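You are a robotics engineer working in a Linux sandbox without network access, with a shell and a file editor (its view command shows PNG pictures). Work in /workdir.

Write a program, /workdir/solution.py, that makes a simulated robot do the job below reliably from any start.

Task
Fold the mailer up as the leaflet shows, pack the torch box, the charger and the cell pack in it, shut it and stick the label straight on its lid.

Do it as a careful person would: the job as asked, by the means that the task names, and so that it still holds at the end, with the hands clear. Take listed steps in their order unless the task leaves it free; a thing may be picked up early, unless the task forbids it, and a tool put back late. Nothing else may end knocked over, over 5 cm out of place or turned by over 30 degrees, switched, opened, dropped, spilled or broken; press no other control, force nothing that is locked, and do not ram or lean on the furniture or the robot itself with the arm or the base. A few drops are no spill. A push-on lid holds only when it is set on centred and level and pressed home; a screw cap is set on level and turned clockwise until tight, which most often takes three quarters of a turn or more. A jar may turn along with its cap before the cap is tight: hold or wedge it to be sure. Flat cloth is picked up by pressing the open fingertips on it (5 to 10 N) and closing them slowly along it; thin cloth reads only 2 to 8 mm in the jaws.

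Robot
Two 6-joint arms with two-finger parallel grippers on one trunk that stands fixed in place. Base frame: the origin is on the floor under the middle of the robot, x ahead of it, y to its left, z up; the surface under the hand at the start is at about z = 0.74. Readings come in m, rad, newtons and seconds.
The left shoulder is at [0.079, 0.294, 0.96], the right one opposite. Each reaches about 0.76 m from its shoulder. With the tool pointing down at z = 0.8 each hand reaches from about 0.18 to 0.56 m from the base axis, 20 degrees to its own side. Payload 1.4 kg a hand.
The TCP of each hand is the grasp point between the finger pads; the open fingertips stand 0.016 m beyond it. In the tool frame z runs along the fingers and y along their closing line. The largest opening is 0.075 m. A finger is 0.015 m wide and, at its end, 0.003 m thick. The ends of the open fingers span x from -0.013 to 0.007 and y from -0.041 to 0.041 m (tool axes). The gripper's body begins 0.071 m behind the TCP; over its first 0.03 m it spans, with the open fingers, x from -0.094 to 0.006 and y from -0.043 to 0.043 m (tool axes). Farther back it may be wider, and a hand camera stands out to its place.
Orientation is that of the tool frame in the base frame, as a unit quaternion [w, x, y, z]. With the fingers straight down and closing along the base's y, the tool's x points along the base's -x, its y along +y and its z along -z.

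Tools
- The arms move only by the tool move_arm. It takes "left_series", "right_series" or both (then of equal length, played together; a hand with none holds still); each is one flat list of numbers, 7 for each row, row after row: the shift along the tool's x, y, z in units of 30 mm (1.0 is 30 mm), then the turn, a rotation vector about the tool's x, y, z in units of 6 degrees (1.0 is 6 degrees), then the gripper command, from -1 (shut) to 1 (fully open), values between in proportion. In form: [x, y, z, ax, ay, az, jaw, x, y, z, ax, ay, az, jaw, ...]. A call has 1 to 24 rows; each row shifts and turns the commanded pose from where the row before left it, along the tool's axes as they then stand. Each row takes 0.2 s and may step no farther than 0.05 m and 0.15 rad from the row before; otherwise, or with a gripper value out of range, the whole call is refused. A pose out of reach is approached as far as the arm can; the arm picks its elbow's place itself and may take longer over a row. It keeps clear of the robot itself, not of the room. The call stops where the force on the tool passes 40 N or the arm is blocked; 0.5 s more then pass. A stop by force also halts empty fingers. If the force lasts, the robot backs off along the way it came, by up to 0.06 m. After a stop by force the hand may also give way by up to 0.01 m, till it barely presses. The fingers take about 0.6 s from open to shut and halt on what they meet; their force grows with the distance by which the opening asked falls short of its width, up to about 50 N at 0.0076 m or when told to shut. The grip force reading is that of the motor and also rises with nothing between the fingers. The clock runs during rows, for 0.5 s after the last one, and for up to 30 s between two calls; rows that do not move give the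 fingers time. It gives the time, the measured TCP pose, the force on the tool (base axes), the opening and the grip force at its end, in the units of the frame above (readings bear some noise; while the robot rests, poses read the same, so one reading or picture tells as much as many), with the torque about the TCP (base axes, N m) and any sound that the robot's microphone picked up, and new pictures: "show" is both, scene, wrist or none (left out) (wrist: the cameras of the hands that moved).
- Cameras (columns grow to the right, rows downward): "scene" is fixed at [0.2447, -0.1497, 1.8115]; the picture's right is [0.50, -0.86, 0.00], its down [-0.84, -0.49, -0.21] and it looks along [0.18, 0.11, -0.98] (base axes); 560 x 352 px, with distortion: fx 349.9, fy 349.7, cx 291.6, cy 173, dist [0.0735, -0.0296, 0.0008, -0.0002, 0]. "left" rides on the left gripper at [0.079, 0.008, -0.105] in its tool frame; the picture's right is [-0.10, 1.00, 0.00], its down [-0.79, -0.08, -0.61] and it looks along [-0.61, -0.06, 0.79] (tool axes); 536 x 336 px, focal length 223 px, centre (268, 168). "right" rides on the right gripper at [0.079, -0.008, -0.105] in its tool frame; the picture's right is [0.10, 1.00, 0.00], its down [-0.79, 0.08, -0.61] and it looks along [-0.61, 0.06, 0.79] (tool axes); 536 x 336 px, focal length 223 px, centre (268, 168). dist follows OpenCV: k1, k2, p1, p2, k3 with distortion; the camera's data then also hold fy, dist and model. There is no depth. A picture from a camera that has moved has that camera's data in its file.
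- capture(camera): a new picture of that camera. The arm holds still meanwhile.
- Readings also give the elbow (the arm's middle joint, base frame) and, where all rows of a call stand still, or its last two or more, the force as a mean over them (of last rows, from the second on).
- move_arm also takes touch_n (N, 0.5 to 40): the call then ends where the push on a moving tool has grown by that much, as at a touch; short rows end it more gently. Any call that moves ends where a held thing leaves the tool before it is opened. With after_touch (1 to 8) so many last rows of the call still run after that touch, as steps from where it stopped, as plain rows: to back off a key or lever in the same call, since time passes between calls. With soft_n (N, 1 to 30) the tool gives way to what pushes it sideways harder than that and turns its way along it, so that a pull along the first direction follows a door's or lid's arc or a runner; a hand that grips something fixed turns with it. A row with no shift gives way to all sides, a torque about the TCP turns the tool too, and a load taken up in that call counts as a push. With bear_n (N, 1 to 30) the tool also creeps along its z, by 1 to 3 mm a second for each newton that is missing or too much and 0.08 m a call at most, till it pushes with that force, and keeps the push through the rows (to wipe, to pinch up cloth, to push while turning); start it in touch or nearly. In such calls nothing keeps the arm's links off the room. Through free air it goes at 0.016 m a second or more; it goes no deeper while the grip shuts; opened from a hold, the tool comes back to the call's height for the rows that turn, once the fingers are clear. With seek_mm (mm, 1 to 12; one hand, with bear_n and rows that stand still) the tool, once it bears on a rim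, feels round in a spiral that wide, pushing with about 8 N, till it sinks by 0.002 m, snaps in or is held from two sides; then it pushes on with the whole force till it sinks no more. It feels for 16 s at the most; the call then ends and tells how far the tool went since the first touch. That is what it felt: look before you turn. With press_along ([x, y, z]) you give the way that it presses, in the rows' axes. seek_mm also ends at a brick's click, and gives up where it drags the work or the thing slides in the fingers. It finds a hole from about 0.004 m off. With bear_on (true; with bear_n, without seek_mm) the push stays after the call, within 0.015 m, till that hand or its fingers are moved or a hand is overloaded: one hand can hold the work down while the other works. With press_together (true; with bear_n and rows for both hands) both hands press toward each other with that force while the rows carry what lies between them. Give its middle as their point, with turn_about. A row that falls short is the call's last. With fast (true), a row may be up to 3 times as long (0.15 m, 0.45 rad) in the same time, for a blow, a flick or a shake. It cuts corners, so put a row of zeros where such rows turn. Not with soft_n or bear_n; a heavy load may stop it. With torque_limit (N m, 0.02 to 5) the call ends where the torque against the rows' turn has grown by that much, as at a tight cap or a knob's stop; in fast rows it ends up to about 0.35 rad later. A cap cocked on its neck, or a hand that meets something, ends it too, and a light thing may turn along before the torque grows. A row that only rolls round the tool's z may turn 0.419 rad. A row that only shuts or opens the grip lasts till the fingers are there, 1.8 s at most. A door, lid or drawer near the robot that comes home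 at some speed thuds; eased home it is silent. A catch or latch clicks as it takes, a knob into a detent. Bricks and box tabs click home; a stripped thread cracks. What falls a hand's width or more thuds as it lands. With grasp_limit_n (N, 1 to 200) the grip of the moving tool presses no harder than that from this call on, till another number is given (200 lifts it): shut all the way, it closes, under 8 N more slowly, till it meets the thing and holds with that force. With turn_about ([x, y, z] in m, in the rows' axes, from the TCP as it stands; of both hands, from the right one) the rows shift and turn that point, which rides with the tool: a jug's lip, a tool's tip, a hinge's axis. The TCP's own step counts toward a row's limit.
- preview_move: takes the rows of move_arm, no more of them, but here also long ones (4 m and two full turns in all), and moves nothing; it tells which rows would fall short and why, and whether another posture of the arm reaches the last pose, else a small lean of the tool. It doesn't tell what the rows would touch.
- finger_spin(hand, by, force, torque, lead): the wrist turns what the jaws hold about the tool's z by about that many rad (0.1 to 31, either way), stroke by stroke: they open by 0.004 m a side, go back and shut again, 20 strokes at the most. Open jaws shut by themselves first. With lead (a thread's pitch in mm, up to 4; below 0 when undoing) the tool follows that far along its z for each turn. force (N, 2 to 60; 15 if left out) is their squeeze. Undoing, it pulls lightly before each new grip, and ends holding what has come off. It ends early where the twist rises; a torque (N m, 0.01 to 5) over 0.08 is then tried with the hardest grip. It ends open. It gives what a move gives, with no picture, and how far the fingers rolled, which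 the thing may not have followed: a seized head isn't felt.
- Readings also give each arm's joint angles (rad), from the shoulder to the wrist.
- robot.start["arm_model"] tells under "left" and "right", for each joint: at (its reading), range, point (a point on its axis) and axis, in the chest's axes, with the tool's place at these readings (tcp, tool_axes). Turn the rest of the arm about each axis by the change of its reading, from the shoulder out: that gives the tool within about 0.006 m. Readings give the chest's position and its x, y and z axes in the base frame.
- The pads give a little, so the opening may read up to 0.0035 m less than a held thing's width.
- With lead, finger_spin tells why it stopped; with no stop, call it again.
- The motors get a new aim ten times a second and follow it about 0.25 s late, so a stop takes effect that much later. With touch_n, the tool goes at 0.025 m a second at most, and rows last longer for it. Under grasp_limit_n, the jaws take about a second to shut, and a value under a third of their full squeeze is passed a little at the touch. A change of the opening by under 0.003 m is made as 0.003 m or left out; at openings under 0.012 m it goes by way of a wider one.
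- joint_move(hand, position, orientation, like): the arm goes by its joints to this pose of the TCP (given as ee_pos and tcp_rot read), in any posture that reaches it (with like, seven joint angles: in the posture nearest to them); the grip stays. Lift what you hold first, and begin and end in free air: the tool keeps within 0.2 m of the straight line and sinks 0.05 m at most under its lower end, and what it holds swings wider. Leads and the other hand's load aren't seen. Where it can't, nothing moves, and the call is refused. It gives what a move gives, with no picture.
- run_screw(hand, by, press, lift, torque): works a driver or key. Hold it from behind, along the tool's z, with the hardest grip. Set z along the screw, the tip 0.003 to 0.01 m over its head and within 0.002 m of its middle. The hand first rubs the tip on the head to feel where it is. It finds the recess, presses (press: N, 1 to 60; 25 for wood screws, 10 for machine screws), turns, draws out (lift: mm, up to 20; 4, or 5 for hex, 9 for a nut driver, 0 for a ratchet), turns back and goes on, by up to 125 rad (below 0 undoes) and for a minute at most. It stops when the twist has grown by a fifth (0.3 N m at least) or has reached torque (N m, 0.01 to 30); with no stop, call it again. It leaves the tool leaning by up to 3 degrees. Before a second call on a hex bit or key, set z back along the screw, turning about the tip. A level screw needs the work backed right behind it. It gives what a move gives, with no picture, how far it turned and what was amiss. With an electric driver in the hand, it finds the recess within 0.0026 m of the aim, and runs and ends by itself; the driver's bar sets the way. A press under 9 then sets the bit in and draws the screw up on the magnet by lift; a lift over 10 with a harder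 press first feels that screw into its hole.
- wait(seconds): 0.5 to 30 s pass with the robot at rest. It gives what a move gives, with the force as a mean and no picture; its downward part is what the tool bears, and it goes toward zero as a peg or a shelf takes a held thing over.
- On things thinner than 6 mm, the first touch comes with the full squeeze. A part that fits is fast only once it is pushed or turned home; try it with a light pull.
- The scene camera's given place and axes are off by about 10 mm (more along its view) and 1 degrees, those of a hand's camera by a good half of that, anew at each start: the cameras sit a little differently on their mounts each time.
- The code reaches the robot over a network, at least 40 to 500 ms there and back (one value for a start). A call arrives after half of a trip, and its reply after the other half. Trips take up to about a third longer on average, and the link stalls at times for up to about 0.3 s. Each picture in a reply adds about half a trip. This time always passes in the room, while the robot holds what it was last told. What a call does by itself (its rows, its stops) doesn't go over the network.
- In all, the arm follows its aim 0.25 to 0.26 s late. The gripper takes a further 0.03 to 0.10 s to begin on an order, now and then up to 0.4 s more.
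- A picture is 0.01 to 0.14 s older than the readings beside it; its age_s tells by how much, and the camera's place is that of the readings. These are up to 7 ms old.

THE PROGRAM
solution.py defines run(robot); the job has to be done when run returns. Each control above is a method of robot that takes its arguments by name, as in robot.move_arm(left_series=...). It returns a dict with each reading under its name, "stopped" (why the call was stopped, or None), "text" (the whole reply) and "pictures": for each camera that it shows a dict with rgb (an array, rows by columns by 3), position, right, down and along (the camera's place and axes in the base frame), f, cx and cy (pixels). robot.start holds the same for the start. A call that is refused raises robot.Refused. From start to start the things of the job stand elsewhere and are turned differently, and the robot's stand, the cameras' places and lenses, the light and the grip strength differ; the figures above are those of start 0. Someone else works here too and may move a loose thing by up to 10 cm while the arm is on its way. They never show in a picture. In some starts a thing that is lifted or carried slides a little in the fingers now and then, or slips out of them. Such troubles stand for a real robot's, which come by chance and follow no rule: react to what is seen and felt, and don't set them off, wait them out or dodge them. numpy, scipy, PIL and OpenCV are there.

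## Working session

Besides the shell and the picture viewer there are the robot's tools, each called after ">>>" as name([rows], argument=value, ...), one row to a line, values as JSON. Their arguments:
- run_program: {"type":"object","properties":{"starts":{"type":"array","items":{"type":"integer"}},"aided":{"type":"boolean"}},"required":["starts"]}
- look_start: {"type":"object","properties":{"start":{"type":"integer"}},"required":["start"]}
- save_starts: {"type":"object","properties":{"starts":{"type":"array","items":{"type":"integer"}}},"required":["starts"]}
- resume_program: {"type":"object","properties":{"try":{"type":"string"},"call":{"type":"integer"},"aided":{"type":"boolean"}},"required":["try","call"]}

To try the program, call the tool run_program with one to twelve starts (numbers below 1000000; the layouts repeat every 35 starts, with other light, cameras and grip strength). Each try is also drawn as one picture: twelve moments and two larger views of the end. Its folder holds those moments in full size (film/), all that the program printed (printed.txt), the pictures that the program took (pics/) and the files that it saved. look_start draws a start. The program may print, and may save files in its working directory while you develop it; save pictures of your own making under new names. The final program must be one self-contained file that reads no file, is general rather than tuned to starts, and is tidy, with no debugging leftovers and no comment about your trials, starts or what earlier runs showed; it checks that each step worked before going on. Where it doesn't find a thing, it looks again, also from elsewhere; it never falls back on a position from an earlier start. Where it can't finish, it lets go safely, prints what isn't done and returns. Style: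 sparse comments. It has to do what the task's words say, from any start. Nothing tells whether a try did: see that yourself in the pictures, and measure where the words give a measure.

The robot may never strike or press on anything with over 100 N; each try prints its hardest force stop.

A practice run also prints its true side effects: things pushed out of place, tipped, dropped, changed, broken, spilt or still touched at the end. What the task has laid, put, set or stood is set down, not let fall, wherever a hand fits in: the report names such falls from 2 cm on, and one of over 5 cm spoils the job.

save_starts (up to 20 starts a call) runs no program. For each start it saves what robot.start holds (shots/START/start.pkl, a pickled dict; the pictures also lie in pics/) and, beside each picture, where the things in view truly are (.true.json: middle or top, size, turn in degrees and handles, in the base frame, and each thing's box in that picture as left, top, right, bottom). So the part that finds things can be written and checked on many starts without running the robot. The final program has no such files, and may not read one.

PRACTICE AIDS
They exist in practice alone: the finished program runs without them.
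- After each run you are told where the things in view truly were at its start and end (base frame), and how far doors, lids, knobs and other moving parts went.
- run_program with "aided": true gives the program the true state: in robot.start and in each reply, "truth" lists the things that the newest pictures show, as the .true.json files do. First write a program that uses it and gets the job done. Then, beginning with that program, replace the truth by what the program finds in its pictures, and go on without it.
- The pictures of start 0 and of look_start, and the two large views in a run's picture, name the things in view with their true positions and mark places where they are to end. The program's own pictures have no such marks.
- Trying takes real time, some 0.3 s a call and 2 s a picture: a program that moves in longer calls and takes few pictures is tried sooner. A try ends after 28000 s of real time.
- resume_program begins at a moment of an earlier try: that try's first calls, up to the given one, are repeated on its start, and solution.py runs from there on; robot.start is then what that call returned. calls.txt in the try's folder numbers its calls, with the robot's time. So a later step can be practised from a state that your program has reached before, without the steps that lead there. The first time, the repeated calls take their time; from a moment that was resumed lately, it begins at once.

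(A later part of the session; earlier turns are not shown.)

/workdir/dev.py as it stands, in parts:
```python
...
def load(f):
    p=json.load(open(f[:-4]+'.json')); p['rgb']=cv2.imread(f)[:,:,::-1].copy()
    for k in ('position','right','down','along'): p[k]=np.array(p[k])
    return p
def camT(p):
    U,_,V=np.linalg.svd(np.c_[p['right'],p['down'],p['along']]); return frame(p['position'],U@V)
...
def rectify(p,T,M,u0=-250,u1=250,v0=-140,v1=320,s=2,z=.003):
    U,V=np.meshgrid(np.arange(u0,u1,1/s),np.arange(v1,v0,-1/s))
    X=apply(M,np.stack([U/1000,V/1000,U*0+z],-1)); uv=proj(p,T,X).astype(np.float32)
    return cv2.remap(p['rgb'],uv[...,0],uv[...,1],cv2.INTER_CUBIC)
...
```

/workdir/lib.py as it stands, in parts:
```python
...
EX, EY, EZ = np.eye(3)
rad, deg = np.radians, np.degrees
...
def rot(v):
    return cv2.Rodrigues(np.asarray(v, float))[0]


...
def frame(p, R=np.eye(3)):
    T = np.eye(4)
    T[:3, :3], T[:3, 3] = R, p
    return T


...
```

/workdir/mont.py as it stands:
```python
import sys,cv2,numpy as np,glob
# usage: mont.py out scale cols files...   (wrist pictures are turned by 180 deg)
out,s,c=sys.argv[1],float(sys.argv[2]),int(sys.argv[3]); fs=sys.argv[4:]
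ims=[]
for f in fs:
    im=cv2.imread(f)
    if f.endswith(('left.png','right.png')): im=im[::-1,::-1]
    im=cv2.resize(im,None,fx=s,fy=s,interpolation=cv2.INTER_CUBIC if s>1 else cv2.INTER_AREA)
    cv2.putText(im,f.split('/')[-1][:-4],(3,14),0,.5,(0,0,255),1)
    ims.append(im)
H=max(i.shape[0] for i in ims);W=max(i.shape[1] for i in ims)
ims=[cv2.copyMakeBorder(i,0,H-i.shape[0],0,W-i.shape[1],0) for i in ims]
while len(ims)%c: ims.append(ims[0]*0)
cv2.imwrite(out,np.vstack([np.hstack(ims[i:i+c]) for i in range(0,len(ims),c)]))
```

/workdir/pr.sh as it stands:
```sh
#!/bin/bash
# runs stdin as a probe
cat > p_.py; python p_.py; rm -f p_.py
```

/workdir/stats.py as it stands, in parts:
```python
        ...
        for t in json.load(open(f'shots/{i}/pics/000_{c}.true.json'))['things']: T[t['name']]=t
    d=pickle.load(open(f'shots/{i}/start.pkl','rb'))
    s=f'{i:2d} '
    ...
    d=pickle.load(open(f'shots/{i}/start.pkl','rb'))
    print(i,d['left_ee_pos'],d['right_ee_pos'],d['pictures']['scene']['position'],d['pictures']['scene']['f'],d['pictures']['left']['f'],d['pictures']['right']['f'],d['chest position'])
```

View /workdir/v/m.png

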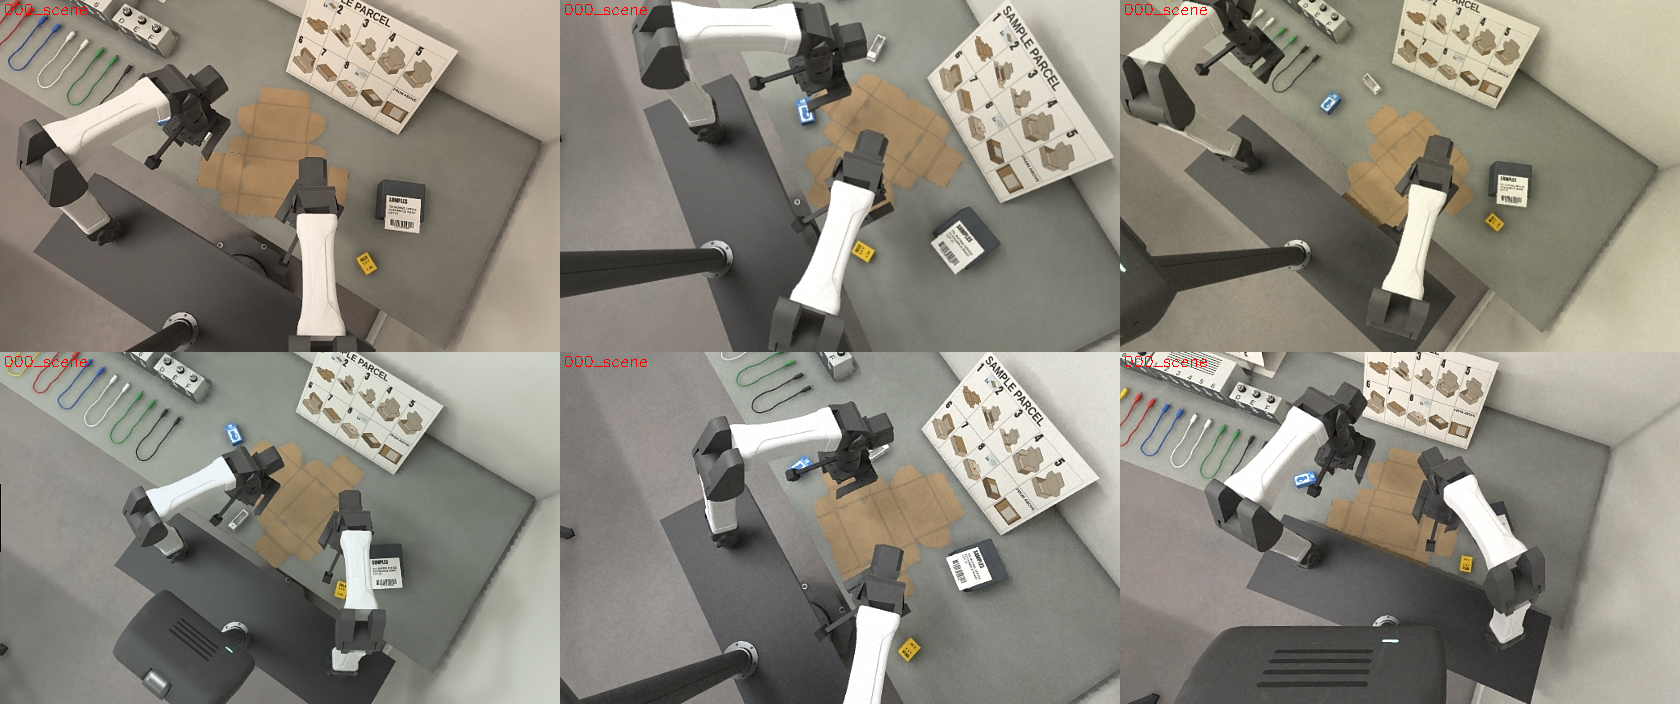

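```bash
cd /workdir; ls runs/089_start1 runs/089_start1/pics | head -40; for r in 039 043 047 057 065 066 070 075 079 089 096; do echo $r $(ls runs/${r}_start1/pics/*.png | wc -l) $(ls runs/${r}_start1/pics/*true* 2>/dev/null | wc -l); done; cat runs/089_start1/printed.txt | head -30; cat runs/047_start1/printed.txt | head -40
```

```text
runs/089_start1:
calls.txt
cmds.pkl
film
film.png
pics
printed.txt
solution.py

runs/089_start1/pics:
341_left.json
341_left.png
341_scene.json
341_scene.png
342_left.json
342_left.png
342_scene.json
342_scene.png
344_left.json
344_left.png
344_scene.json
344_scene.png
345_left.json
345_left.png
345_scene.json
345_scene.png
346_left.json
346_left.png
346_scene.json
346_scene.png
347_left.json
347_left.png
347_scene.json
347_scene.png
348_left.json
348_left.png
348_scene.json
348_scene.png
349_left.json
349_left.png
039 18 0
043 11 0
047 23 0
057 19 0
065 12 0
066 25 0
070 7 0
075 26 0
079 25 0
089 26 0
096 25 0
Li=103 Ri=98 Rt=81 Ro=90 F=89 B=91 lid=21 tuck=-5 eRF=90 eLB=90 wR=79 |429 22 741 y-91 t0
turned l 37 4 204.8 c 35 1 196 F 1 1 -0 Ri=98 Rt=81 Ro=90 F=89 B=91 lid=21 tuck=27 eRF=90 eLB=90 wR=79 |437 17 741 y-92 t0
off l 19 -38 229.3 c 18 -39 230 F 1 2 -2 Li=103 Ri=98 Rt=81 Ro=90 F=89 B=91 lid=21 tuck=27 eLB=90 wR=79 |437 17 741 y-92 t0
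above l 3 11 213.4 c 5 11 210 F 0 -1 1 Li=103 Ri=98 Rt=81 Ro=90 F=89 B=91 lid=21 tuck=27 eLB=90 wR=79 |437 17 741 y-92 t0
60 l 4 8 184.7 c -6 0 159 F 0 5 6 Lt=77 Ri=98 Rt=81 Ro=90 F=90 B=91 lid=23 tuck=57 eLB=90 wL=80 wR=80 |437 17 741 y-92 t0
90 l 3 3 160.3 c -7 2 136 F -1 -4 5 Li=101 Lt=79 Ri=98 Rt=81 Ro=90 F=90 B=91 lid=23 tuck=88 wL=81 wR=80 |437 17 741 y-92 t0
118 l 3 8 142.8 c -6 9 121 F 0 -1 4 Li=101 Lt=79 Ri=98 Rt=81 Ro=90 F=90 B=91 lid=23 tuck=112 wL=81 wR=80 |438 17 741 y-92 t0
vee 0.0403 l 5 11 140.4 c 0 9 122 F -1 -2 4 Li=101 Lt=79 Ri=98 Rt=81 Ro=90 F=90 B=91 lid=23 tuck=126 wL=80 wR=80 |436 17 741 y-92 t0
loaded l -2 -6 113.5 c -38 -47 52 F 3 1 11 Li=91 Lt=88 Ri=89 Rt=90 Ro=90 F=90 B=91 lid=42 tuck=135 wL=88 wR=88 |436 17 741 y-92 t0
through l -0 -17 99.7 c -26 -53 52 F 1 1 8 Li=91 Lt=88 Lo=90 Ri=89 Rt=90 Ro=90 F=90 B=91 lid=58 tuck=134 wL=88 wR=88 |436 17 741 y-92 t0
entered l 4 -22 81.0 c -11 -46 37 F -6 -3 11 Li=91 Lt=88 Lo=90 Ri=89 Rt=90 Ro=90 F=91 B=90 lid=75 tuck=133 wL=89 wR=89 |438 15 741 y-93 t0
tilted l 0 -42 79.2 c -13 -66 54 F 1 3 2 Li=91 Lt=88 Lo=90 Ri=89 Rt=90 Ro=90 F=89 B=91 lid=79 tuck=98 wL=89 wR=89 |425 19 741 y-91 t0
pressed l 5 -52 62.8 c -48 -119 -9 F 0 -1 17 Li=91 Lt=88 Lo=90 Ri=89 Rt=90 Ro=90 F=89 B=91 lid=91 eLB=90 wR=89 |425 19 741 y-91 t0
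off l 4 -49 130.2 c 5 -46 133 F 1 -0 -1 Li=91 Ri=89 Rt=90 Ro=90 F=89 B=91 lid=91 tuck=89 eLB=90 wR=89 |425 19 741 y-91 t0
91.0
91.0
low l -46 -63 34.4 c -52 -79 21 F 0 0 3 Lo=1 F=84 B=56 eRF=1 eLB=10 wL=14 |400 -1 741 y-89 t0
pin r 42 13 5.4 c 101 -57 -55 F -1 2 16 Lo=1 F=85 B=56 eRF=1 eRB=1 |400 -1 741 y-89 t0
over l -48 -17 34.5 c -46 2 25 F -0 -3 5 F=116 B=56 eRF=1 eLB=10 eRB=1 |409 0 741 y-94 t0
back l -45 -63 103.4 c -45 -64 103 F 0 1 -2 F=59 B=56 lid=8 eRF=1 eRB=1 |409 0 741 y-94 t0
hold 0.0026 r 44 -53 38.0 c 50 -61 28 F -0 -1 1 F=91 B=56 eRF=1 |419 -1 742 y-95 t0
held r 47 -59 37.8 c 61 -74 22 F -0 0 2 F=92 B=56 eRF=1 |413 -3 742 y-95 t0
F l -64 -44 35.5 c -58 -68 31 F -2 6 -0 F=93 eLF=167 eRF=1 eLB=10 |414 -8 741 y-94 t0
F off l -69 -31 79.7 c -71 -32 82 F 0 1 0 F=93 eLF=128 eRF=1 eLB=10 |414 -8 741 y-95 t0
B l -59 74 19.1 c -57 75 16 F -2 -6 3 F=92 B=47 eLF=117 eRF=1 eLB=172 wL=12 |416 -12 741 y-98 t0
B off l -113 20 91.6 c -116 16 92 F 0 1 -1 F=92 eLF=116 eLB=90 wL=12 |416 -12 741 y-97 t0
   ! right hand : row 1 (row 1: the arm can't take that pose from this posture; short by 0.0 m and 0.07 rad)
hold 0.0117 l -43 -50 39.4 c -50 -62 28 F 2 2 0 F=72 B=52 eLF=89 eRF=1 eLB=90 |446 -17 741 y-98 t0
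held l -44 -51 41.7 c -68 -92 16 F 1 2 4 F=89 B=52 eLF=89 eRF=1 eLB=90 |436 -13 741 y-97 t0
F r 71 -59 22.8 c 58 -68 32 F 1 5 2 F=90 eLF=89 eRF=168 eLB=90 |428 -13 741 y-99 t0
F off r 81 -47 64.4 c 71 -32 82 F -1 1 -1 F=90 eLF=89 eRF=113 eLB=90 |428 -12 741 y-99 t0
B r 69 63 15.6 c 57 76 15 F 5 -9 10 F=91 B=39 eLF=89 eRF=91 eRB=156 |432 -1 741 y-93 t0
B off r 125 5 77.9 c 116 18 93 F -2 3 -1 F=92 eLF=89 eRF=91 eLB=90 eRB=83 |430 -2 741 y-94 t0
nudge r 92 42 76.6 c 65 52 113 F 3 4 -4 Lo=1 F=92 eLF=89 eRF=90 eLB=90 eRB=83 wR=11 |429 1 744 y-94 t1
nudged r 209 47 96.7 c 200 60 110 F 0 4 -0 Lo=1 F=92 B=65 eLF=89 eLB=90 eRB=83 wR=1 |428 2 742 y-94 t0
end l -290 -150 193.0 c -292 -154 194 F -1 -2 -2 Lo=1 eLF=85 eRF=90 wR=1 |429 2 741 y-95 t0
```

```bash
cd /workdir; ls runs/047_start1/pics/*.png runs/057_start1/pics/*.png runs/066_start1/pics/*.png | sed 's/runs.//' | tr '\n' ' '; python mont.py v/m.png 0.75 4 $(ls runs/047_start1/pics/*.png | sed -n '1,23p' | grep -v scene | head -12) $(ls runs/066_start1/pics/*.png | grep -v scene | head -8)
```

```text
047_start1/pics/067_left.png 047_start1/pics/067_scene.png 047_start1/pics/075_left.png 047_start1/pics/075_scene.png 047_start1/pics/077_left.png 047_start1/pics/077_scene.png 047_start1/pics/086_left.png 047_start1/pics/088_left.png 047_start1/pics/090_left.png 047_start1/pics/092_left.png 047_start1/pics/092_scene.png 047_start1/pics/094_right.png 047_start1/pics/094_scene.png 047_start1/pics/103_right.png 047_start1/pics/104_right.png 047_start1/pics/107_right.png 047_start1/pics/108_right.png 047_start1/pics/108_scene.png 047_start1/pics/111_right.png 047_start1/pics/111_scene.png 047_start1/pics/113_left.png 047_start1/pics/113_right.png 047_start1/pics/113_scene.png 057_start1/pics/154_left.png 057_start1/pics/154_scene.png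 057_start1/pics/156_scene.png 057_start1/pics/159_scene.png 057_start1/pics/160_left.png 057_start1/pics/161_right.png 057_start1/pics/164_scene.png 057_start1/pics/165_left.png 057_start1/pics/166_right.png 057_start1/pics/169_scene.png 057_start1/pics/170_left.png 057_start1/pics/171_right.png 057_start1/pics/173_scene.png 057_start1/pics/174_left.png 057_start1/pics/175_right.png 057_start1/pics/177_scene.png 057_start1/pics/179_scene.png 057_start1/pics/181_scene.png 057_start1/pics/183_scene.png 066_start1/pics/206_left.png 066_start1/pics/206_scene.png 066_start1/pics/218_right.png 066_start1/pics/219_right.png 066_start1/pics/220_right.png 066_start1/pics/221_right.png 066_start1/pics/222_right.png 066_start1/pics/222_scene.png 066_start1/pics/223_right.png 066_start1/pics/224_right.png 066_start1/pics/224_scene.png 066_start1/pics/225_right.png 066_start1/pics/225_scene.png 066_start1/pics/226_right.png 066_start1/pics/226_scene.png 066_start1/pics/227_right.png 066_start1/pics/227_scene.png 066_start1/pics/228_right.png 066_start1/pics/229_right.png 066_start1/pics/230_right.png 066_start1/pics/231_right.png 066_start1/pics/232_right.png 066_start1/pics/233_right.png 066_start1/pics/234_right.png 066_start1/pics/234_scene.png 
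```

View /workdir/v/m.png

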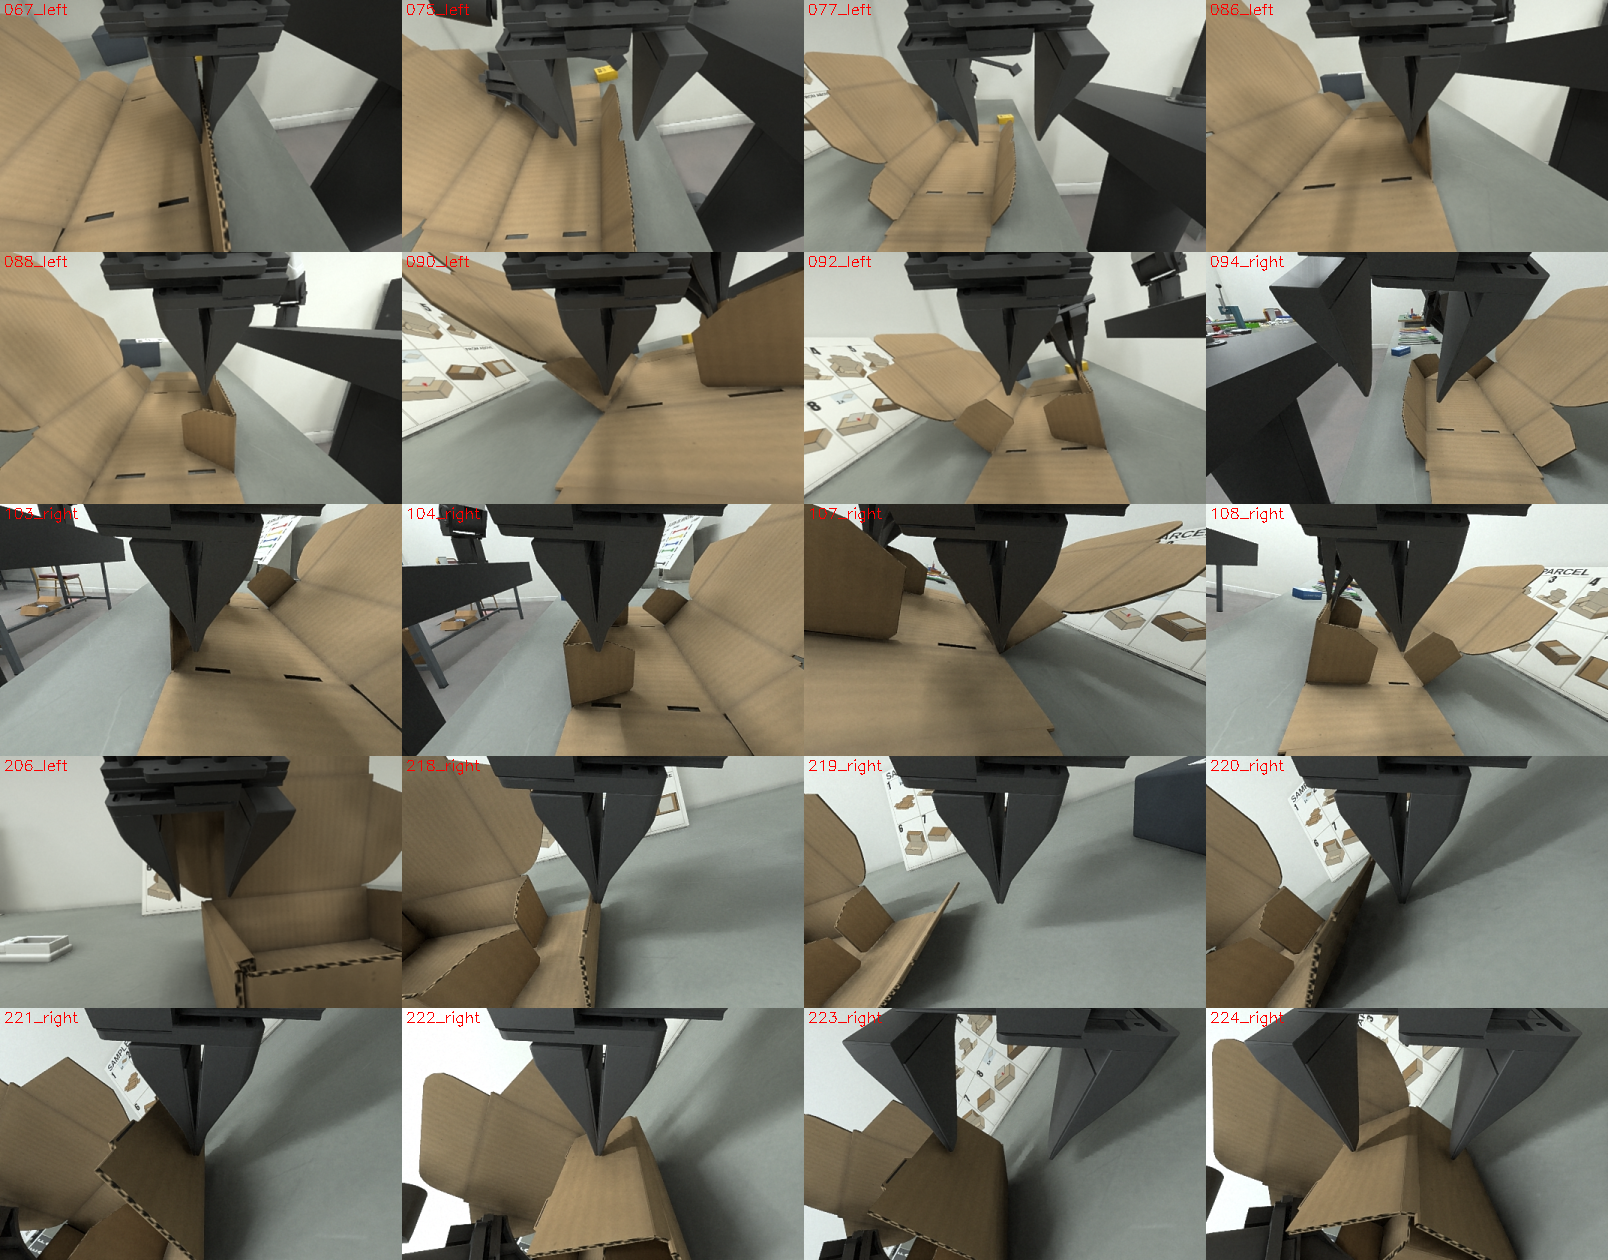

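```bash
cd /workdir; ./pr.sh <<'E'
from dev import *
ims=[]
for i in (30,32,31,2,22,6,21,15):
    p=load(f'shots/{i}/pics/000_scene.png'); T=camT(p)
    M=frame([0,0,.74],rot(EZ*rad(-90)))
    im=rectify(p,T,M,-800,1000,-100,1100,s=.25,z=0)[:,:,::-1].copy()
    for y in range(-800,1001,200):
        cv2.line(im,((y+800)//4,0),((y+800)//4,300),(0,0,255) if y==0 else (255,255,0),1)
    for x in range(0,1101,200): cv2.line(im,(0,(1100-x)//4),(450,(1100-x)//4),(0,0,255) if x==0 else (255,255,0),1)
    cv2.putText(im,str(i),(3,15),0,.5,(0,0,255),1); ims.append(im)
cv2.imwrite('v/m.png',np.vstack([np.hstack(ims[:4]),np.hstack(ims[4:])]))
for i in range(0,35,3):
    d=pickle.load(open(f'shots/{i}/start.pkl','rb')); print(i,np.round(d['pictures']['scene']['position'],2),np.round(d['left_ee_pos'],2),np.round(d['right_ee_pos'],2))
print(d.keys(), {k:(v if k!='rgb' else 0) for k,v in d['pictures']['left'].items()}, d['left_tcp_rot'])
E
```

```text
0 [ 0.24 -0.15  1.81] [0.34 0.2  0.96] [ 0.31 -0.13  0.96]
3 [ 0.25 -0.16  1.72] [0.32 0.23 1.01] [ 0.27 -0.05  0.98]
6 [ 0.2  -0.22  1.83] [0.28 0.43 0.95] [ 0.28 -0.18  1.01]
9 [ 0.11 -0.08  1.77] [0.32 0.24 1.02] [ 0.27 -0.05  0.96]
12 [ 0.31 -0.11  1.84] [0.32 0.11 0.96] [ 0.34 -0.19  0.96]
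15 [ 0.12 -0.29  1.8 ] [0.26 0.08 0.98] [ 0.32 -0.23  1.01]
18 [0.31 0.44 1.78] [0.24 0.49 1.02] [ 0.26 -0.09  1.  ]
21 [0.3  0.06 1.77] [0.27 0.04 0.96] [ 0.32 -0.24  1.02]
24 [ 0.22 -0.32  1.79] [0.32 0.11 0.95] [ 0.34 -0.19  0.96]
27 [ 0.1  -0.35  1.68] [0.35 0.19 0.95] [ 0.29 -0.43  0.99]
30 [ 0.25 -0.04  1.8 ] [0.36 0.26 0.96] [ 0.27 -0.04  0.95]
33 [0.19 0.1  1.81] [0.35 0.19 0.96] [ 0.29 -0.43  0.95]
dict_keys(['stopped', 'text', 'time', 'left_ee_pos', 'left_tcp_rot', 'left_ft_force', 'left_torque', 'left_width', 'left_finger_force', 'left_joint angles', 'left_elbow', 'right_ee_pos', 'right_tcp_rot', 'right_ft_force', 'right_torque', 'right_width', 'right_finger_force', 'right_joint angles', 'right_elbow', 'chest position', 'chest axes', 'pictures', 'arm_model']) {'position': array([0.2683, 0.1966, 1.0597]), 'right': array([ 0.0974,  0.9953, -0.0038]), 'down': array([ 0.782 , -0.0741,  0.6189]), 'along': array([ 0.6156, -0.0632, -0.7855]), 'f': 223.4, 'cx': 268.0, 'cy': 168.0, 'age_s': 0.035, 'rgb': 0} [0.003, -0.001, 1.0, -0.002]
```

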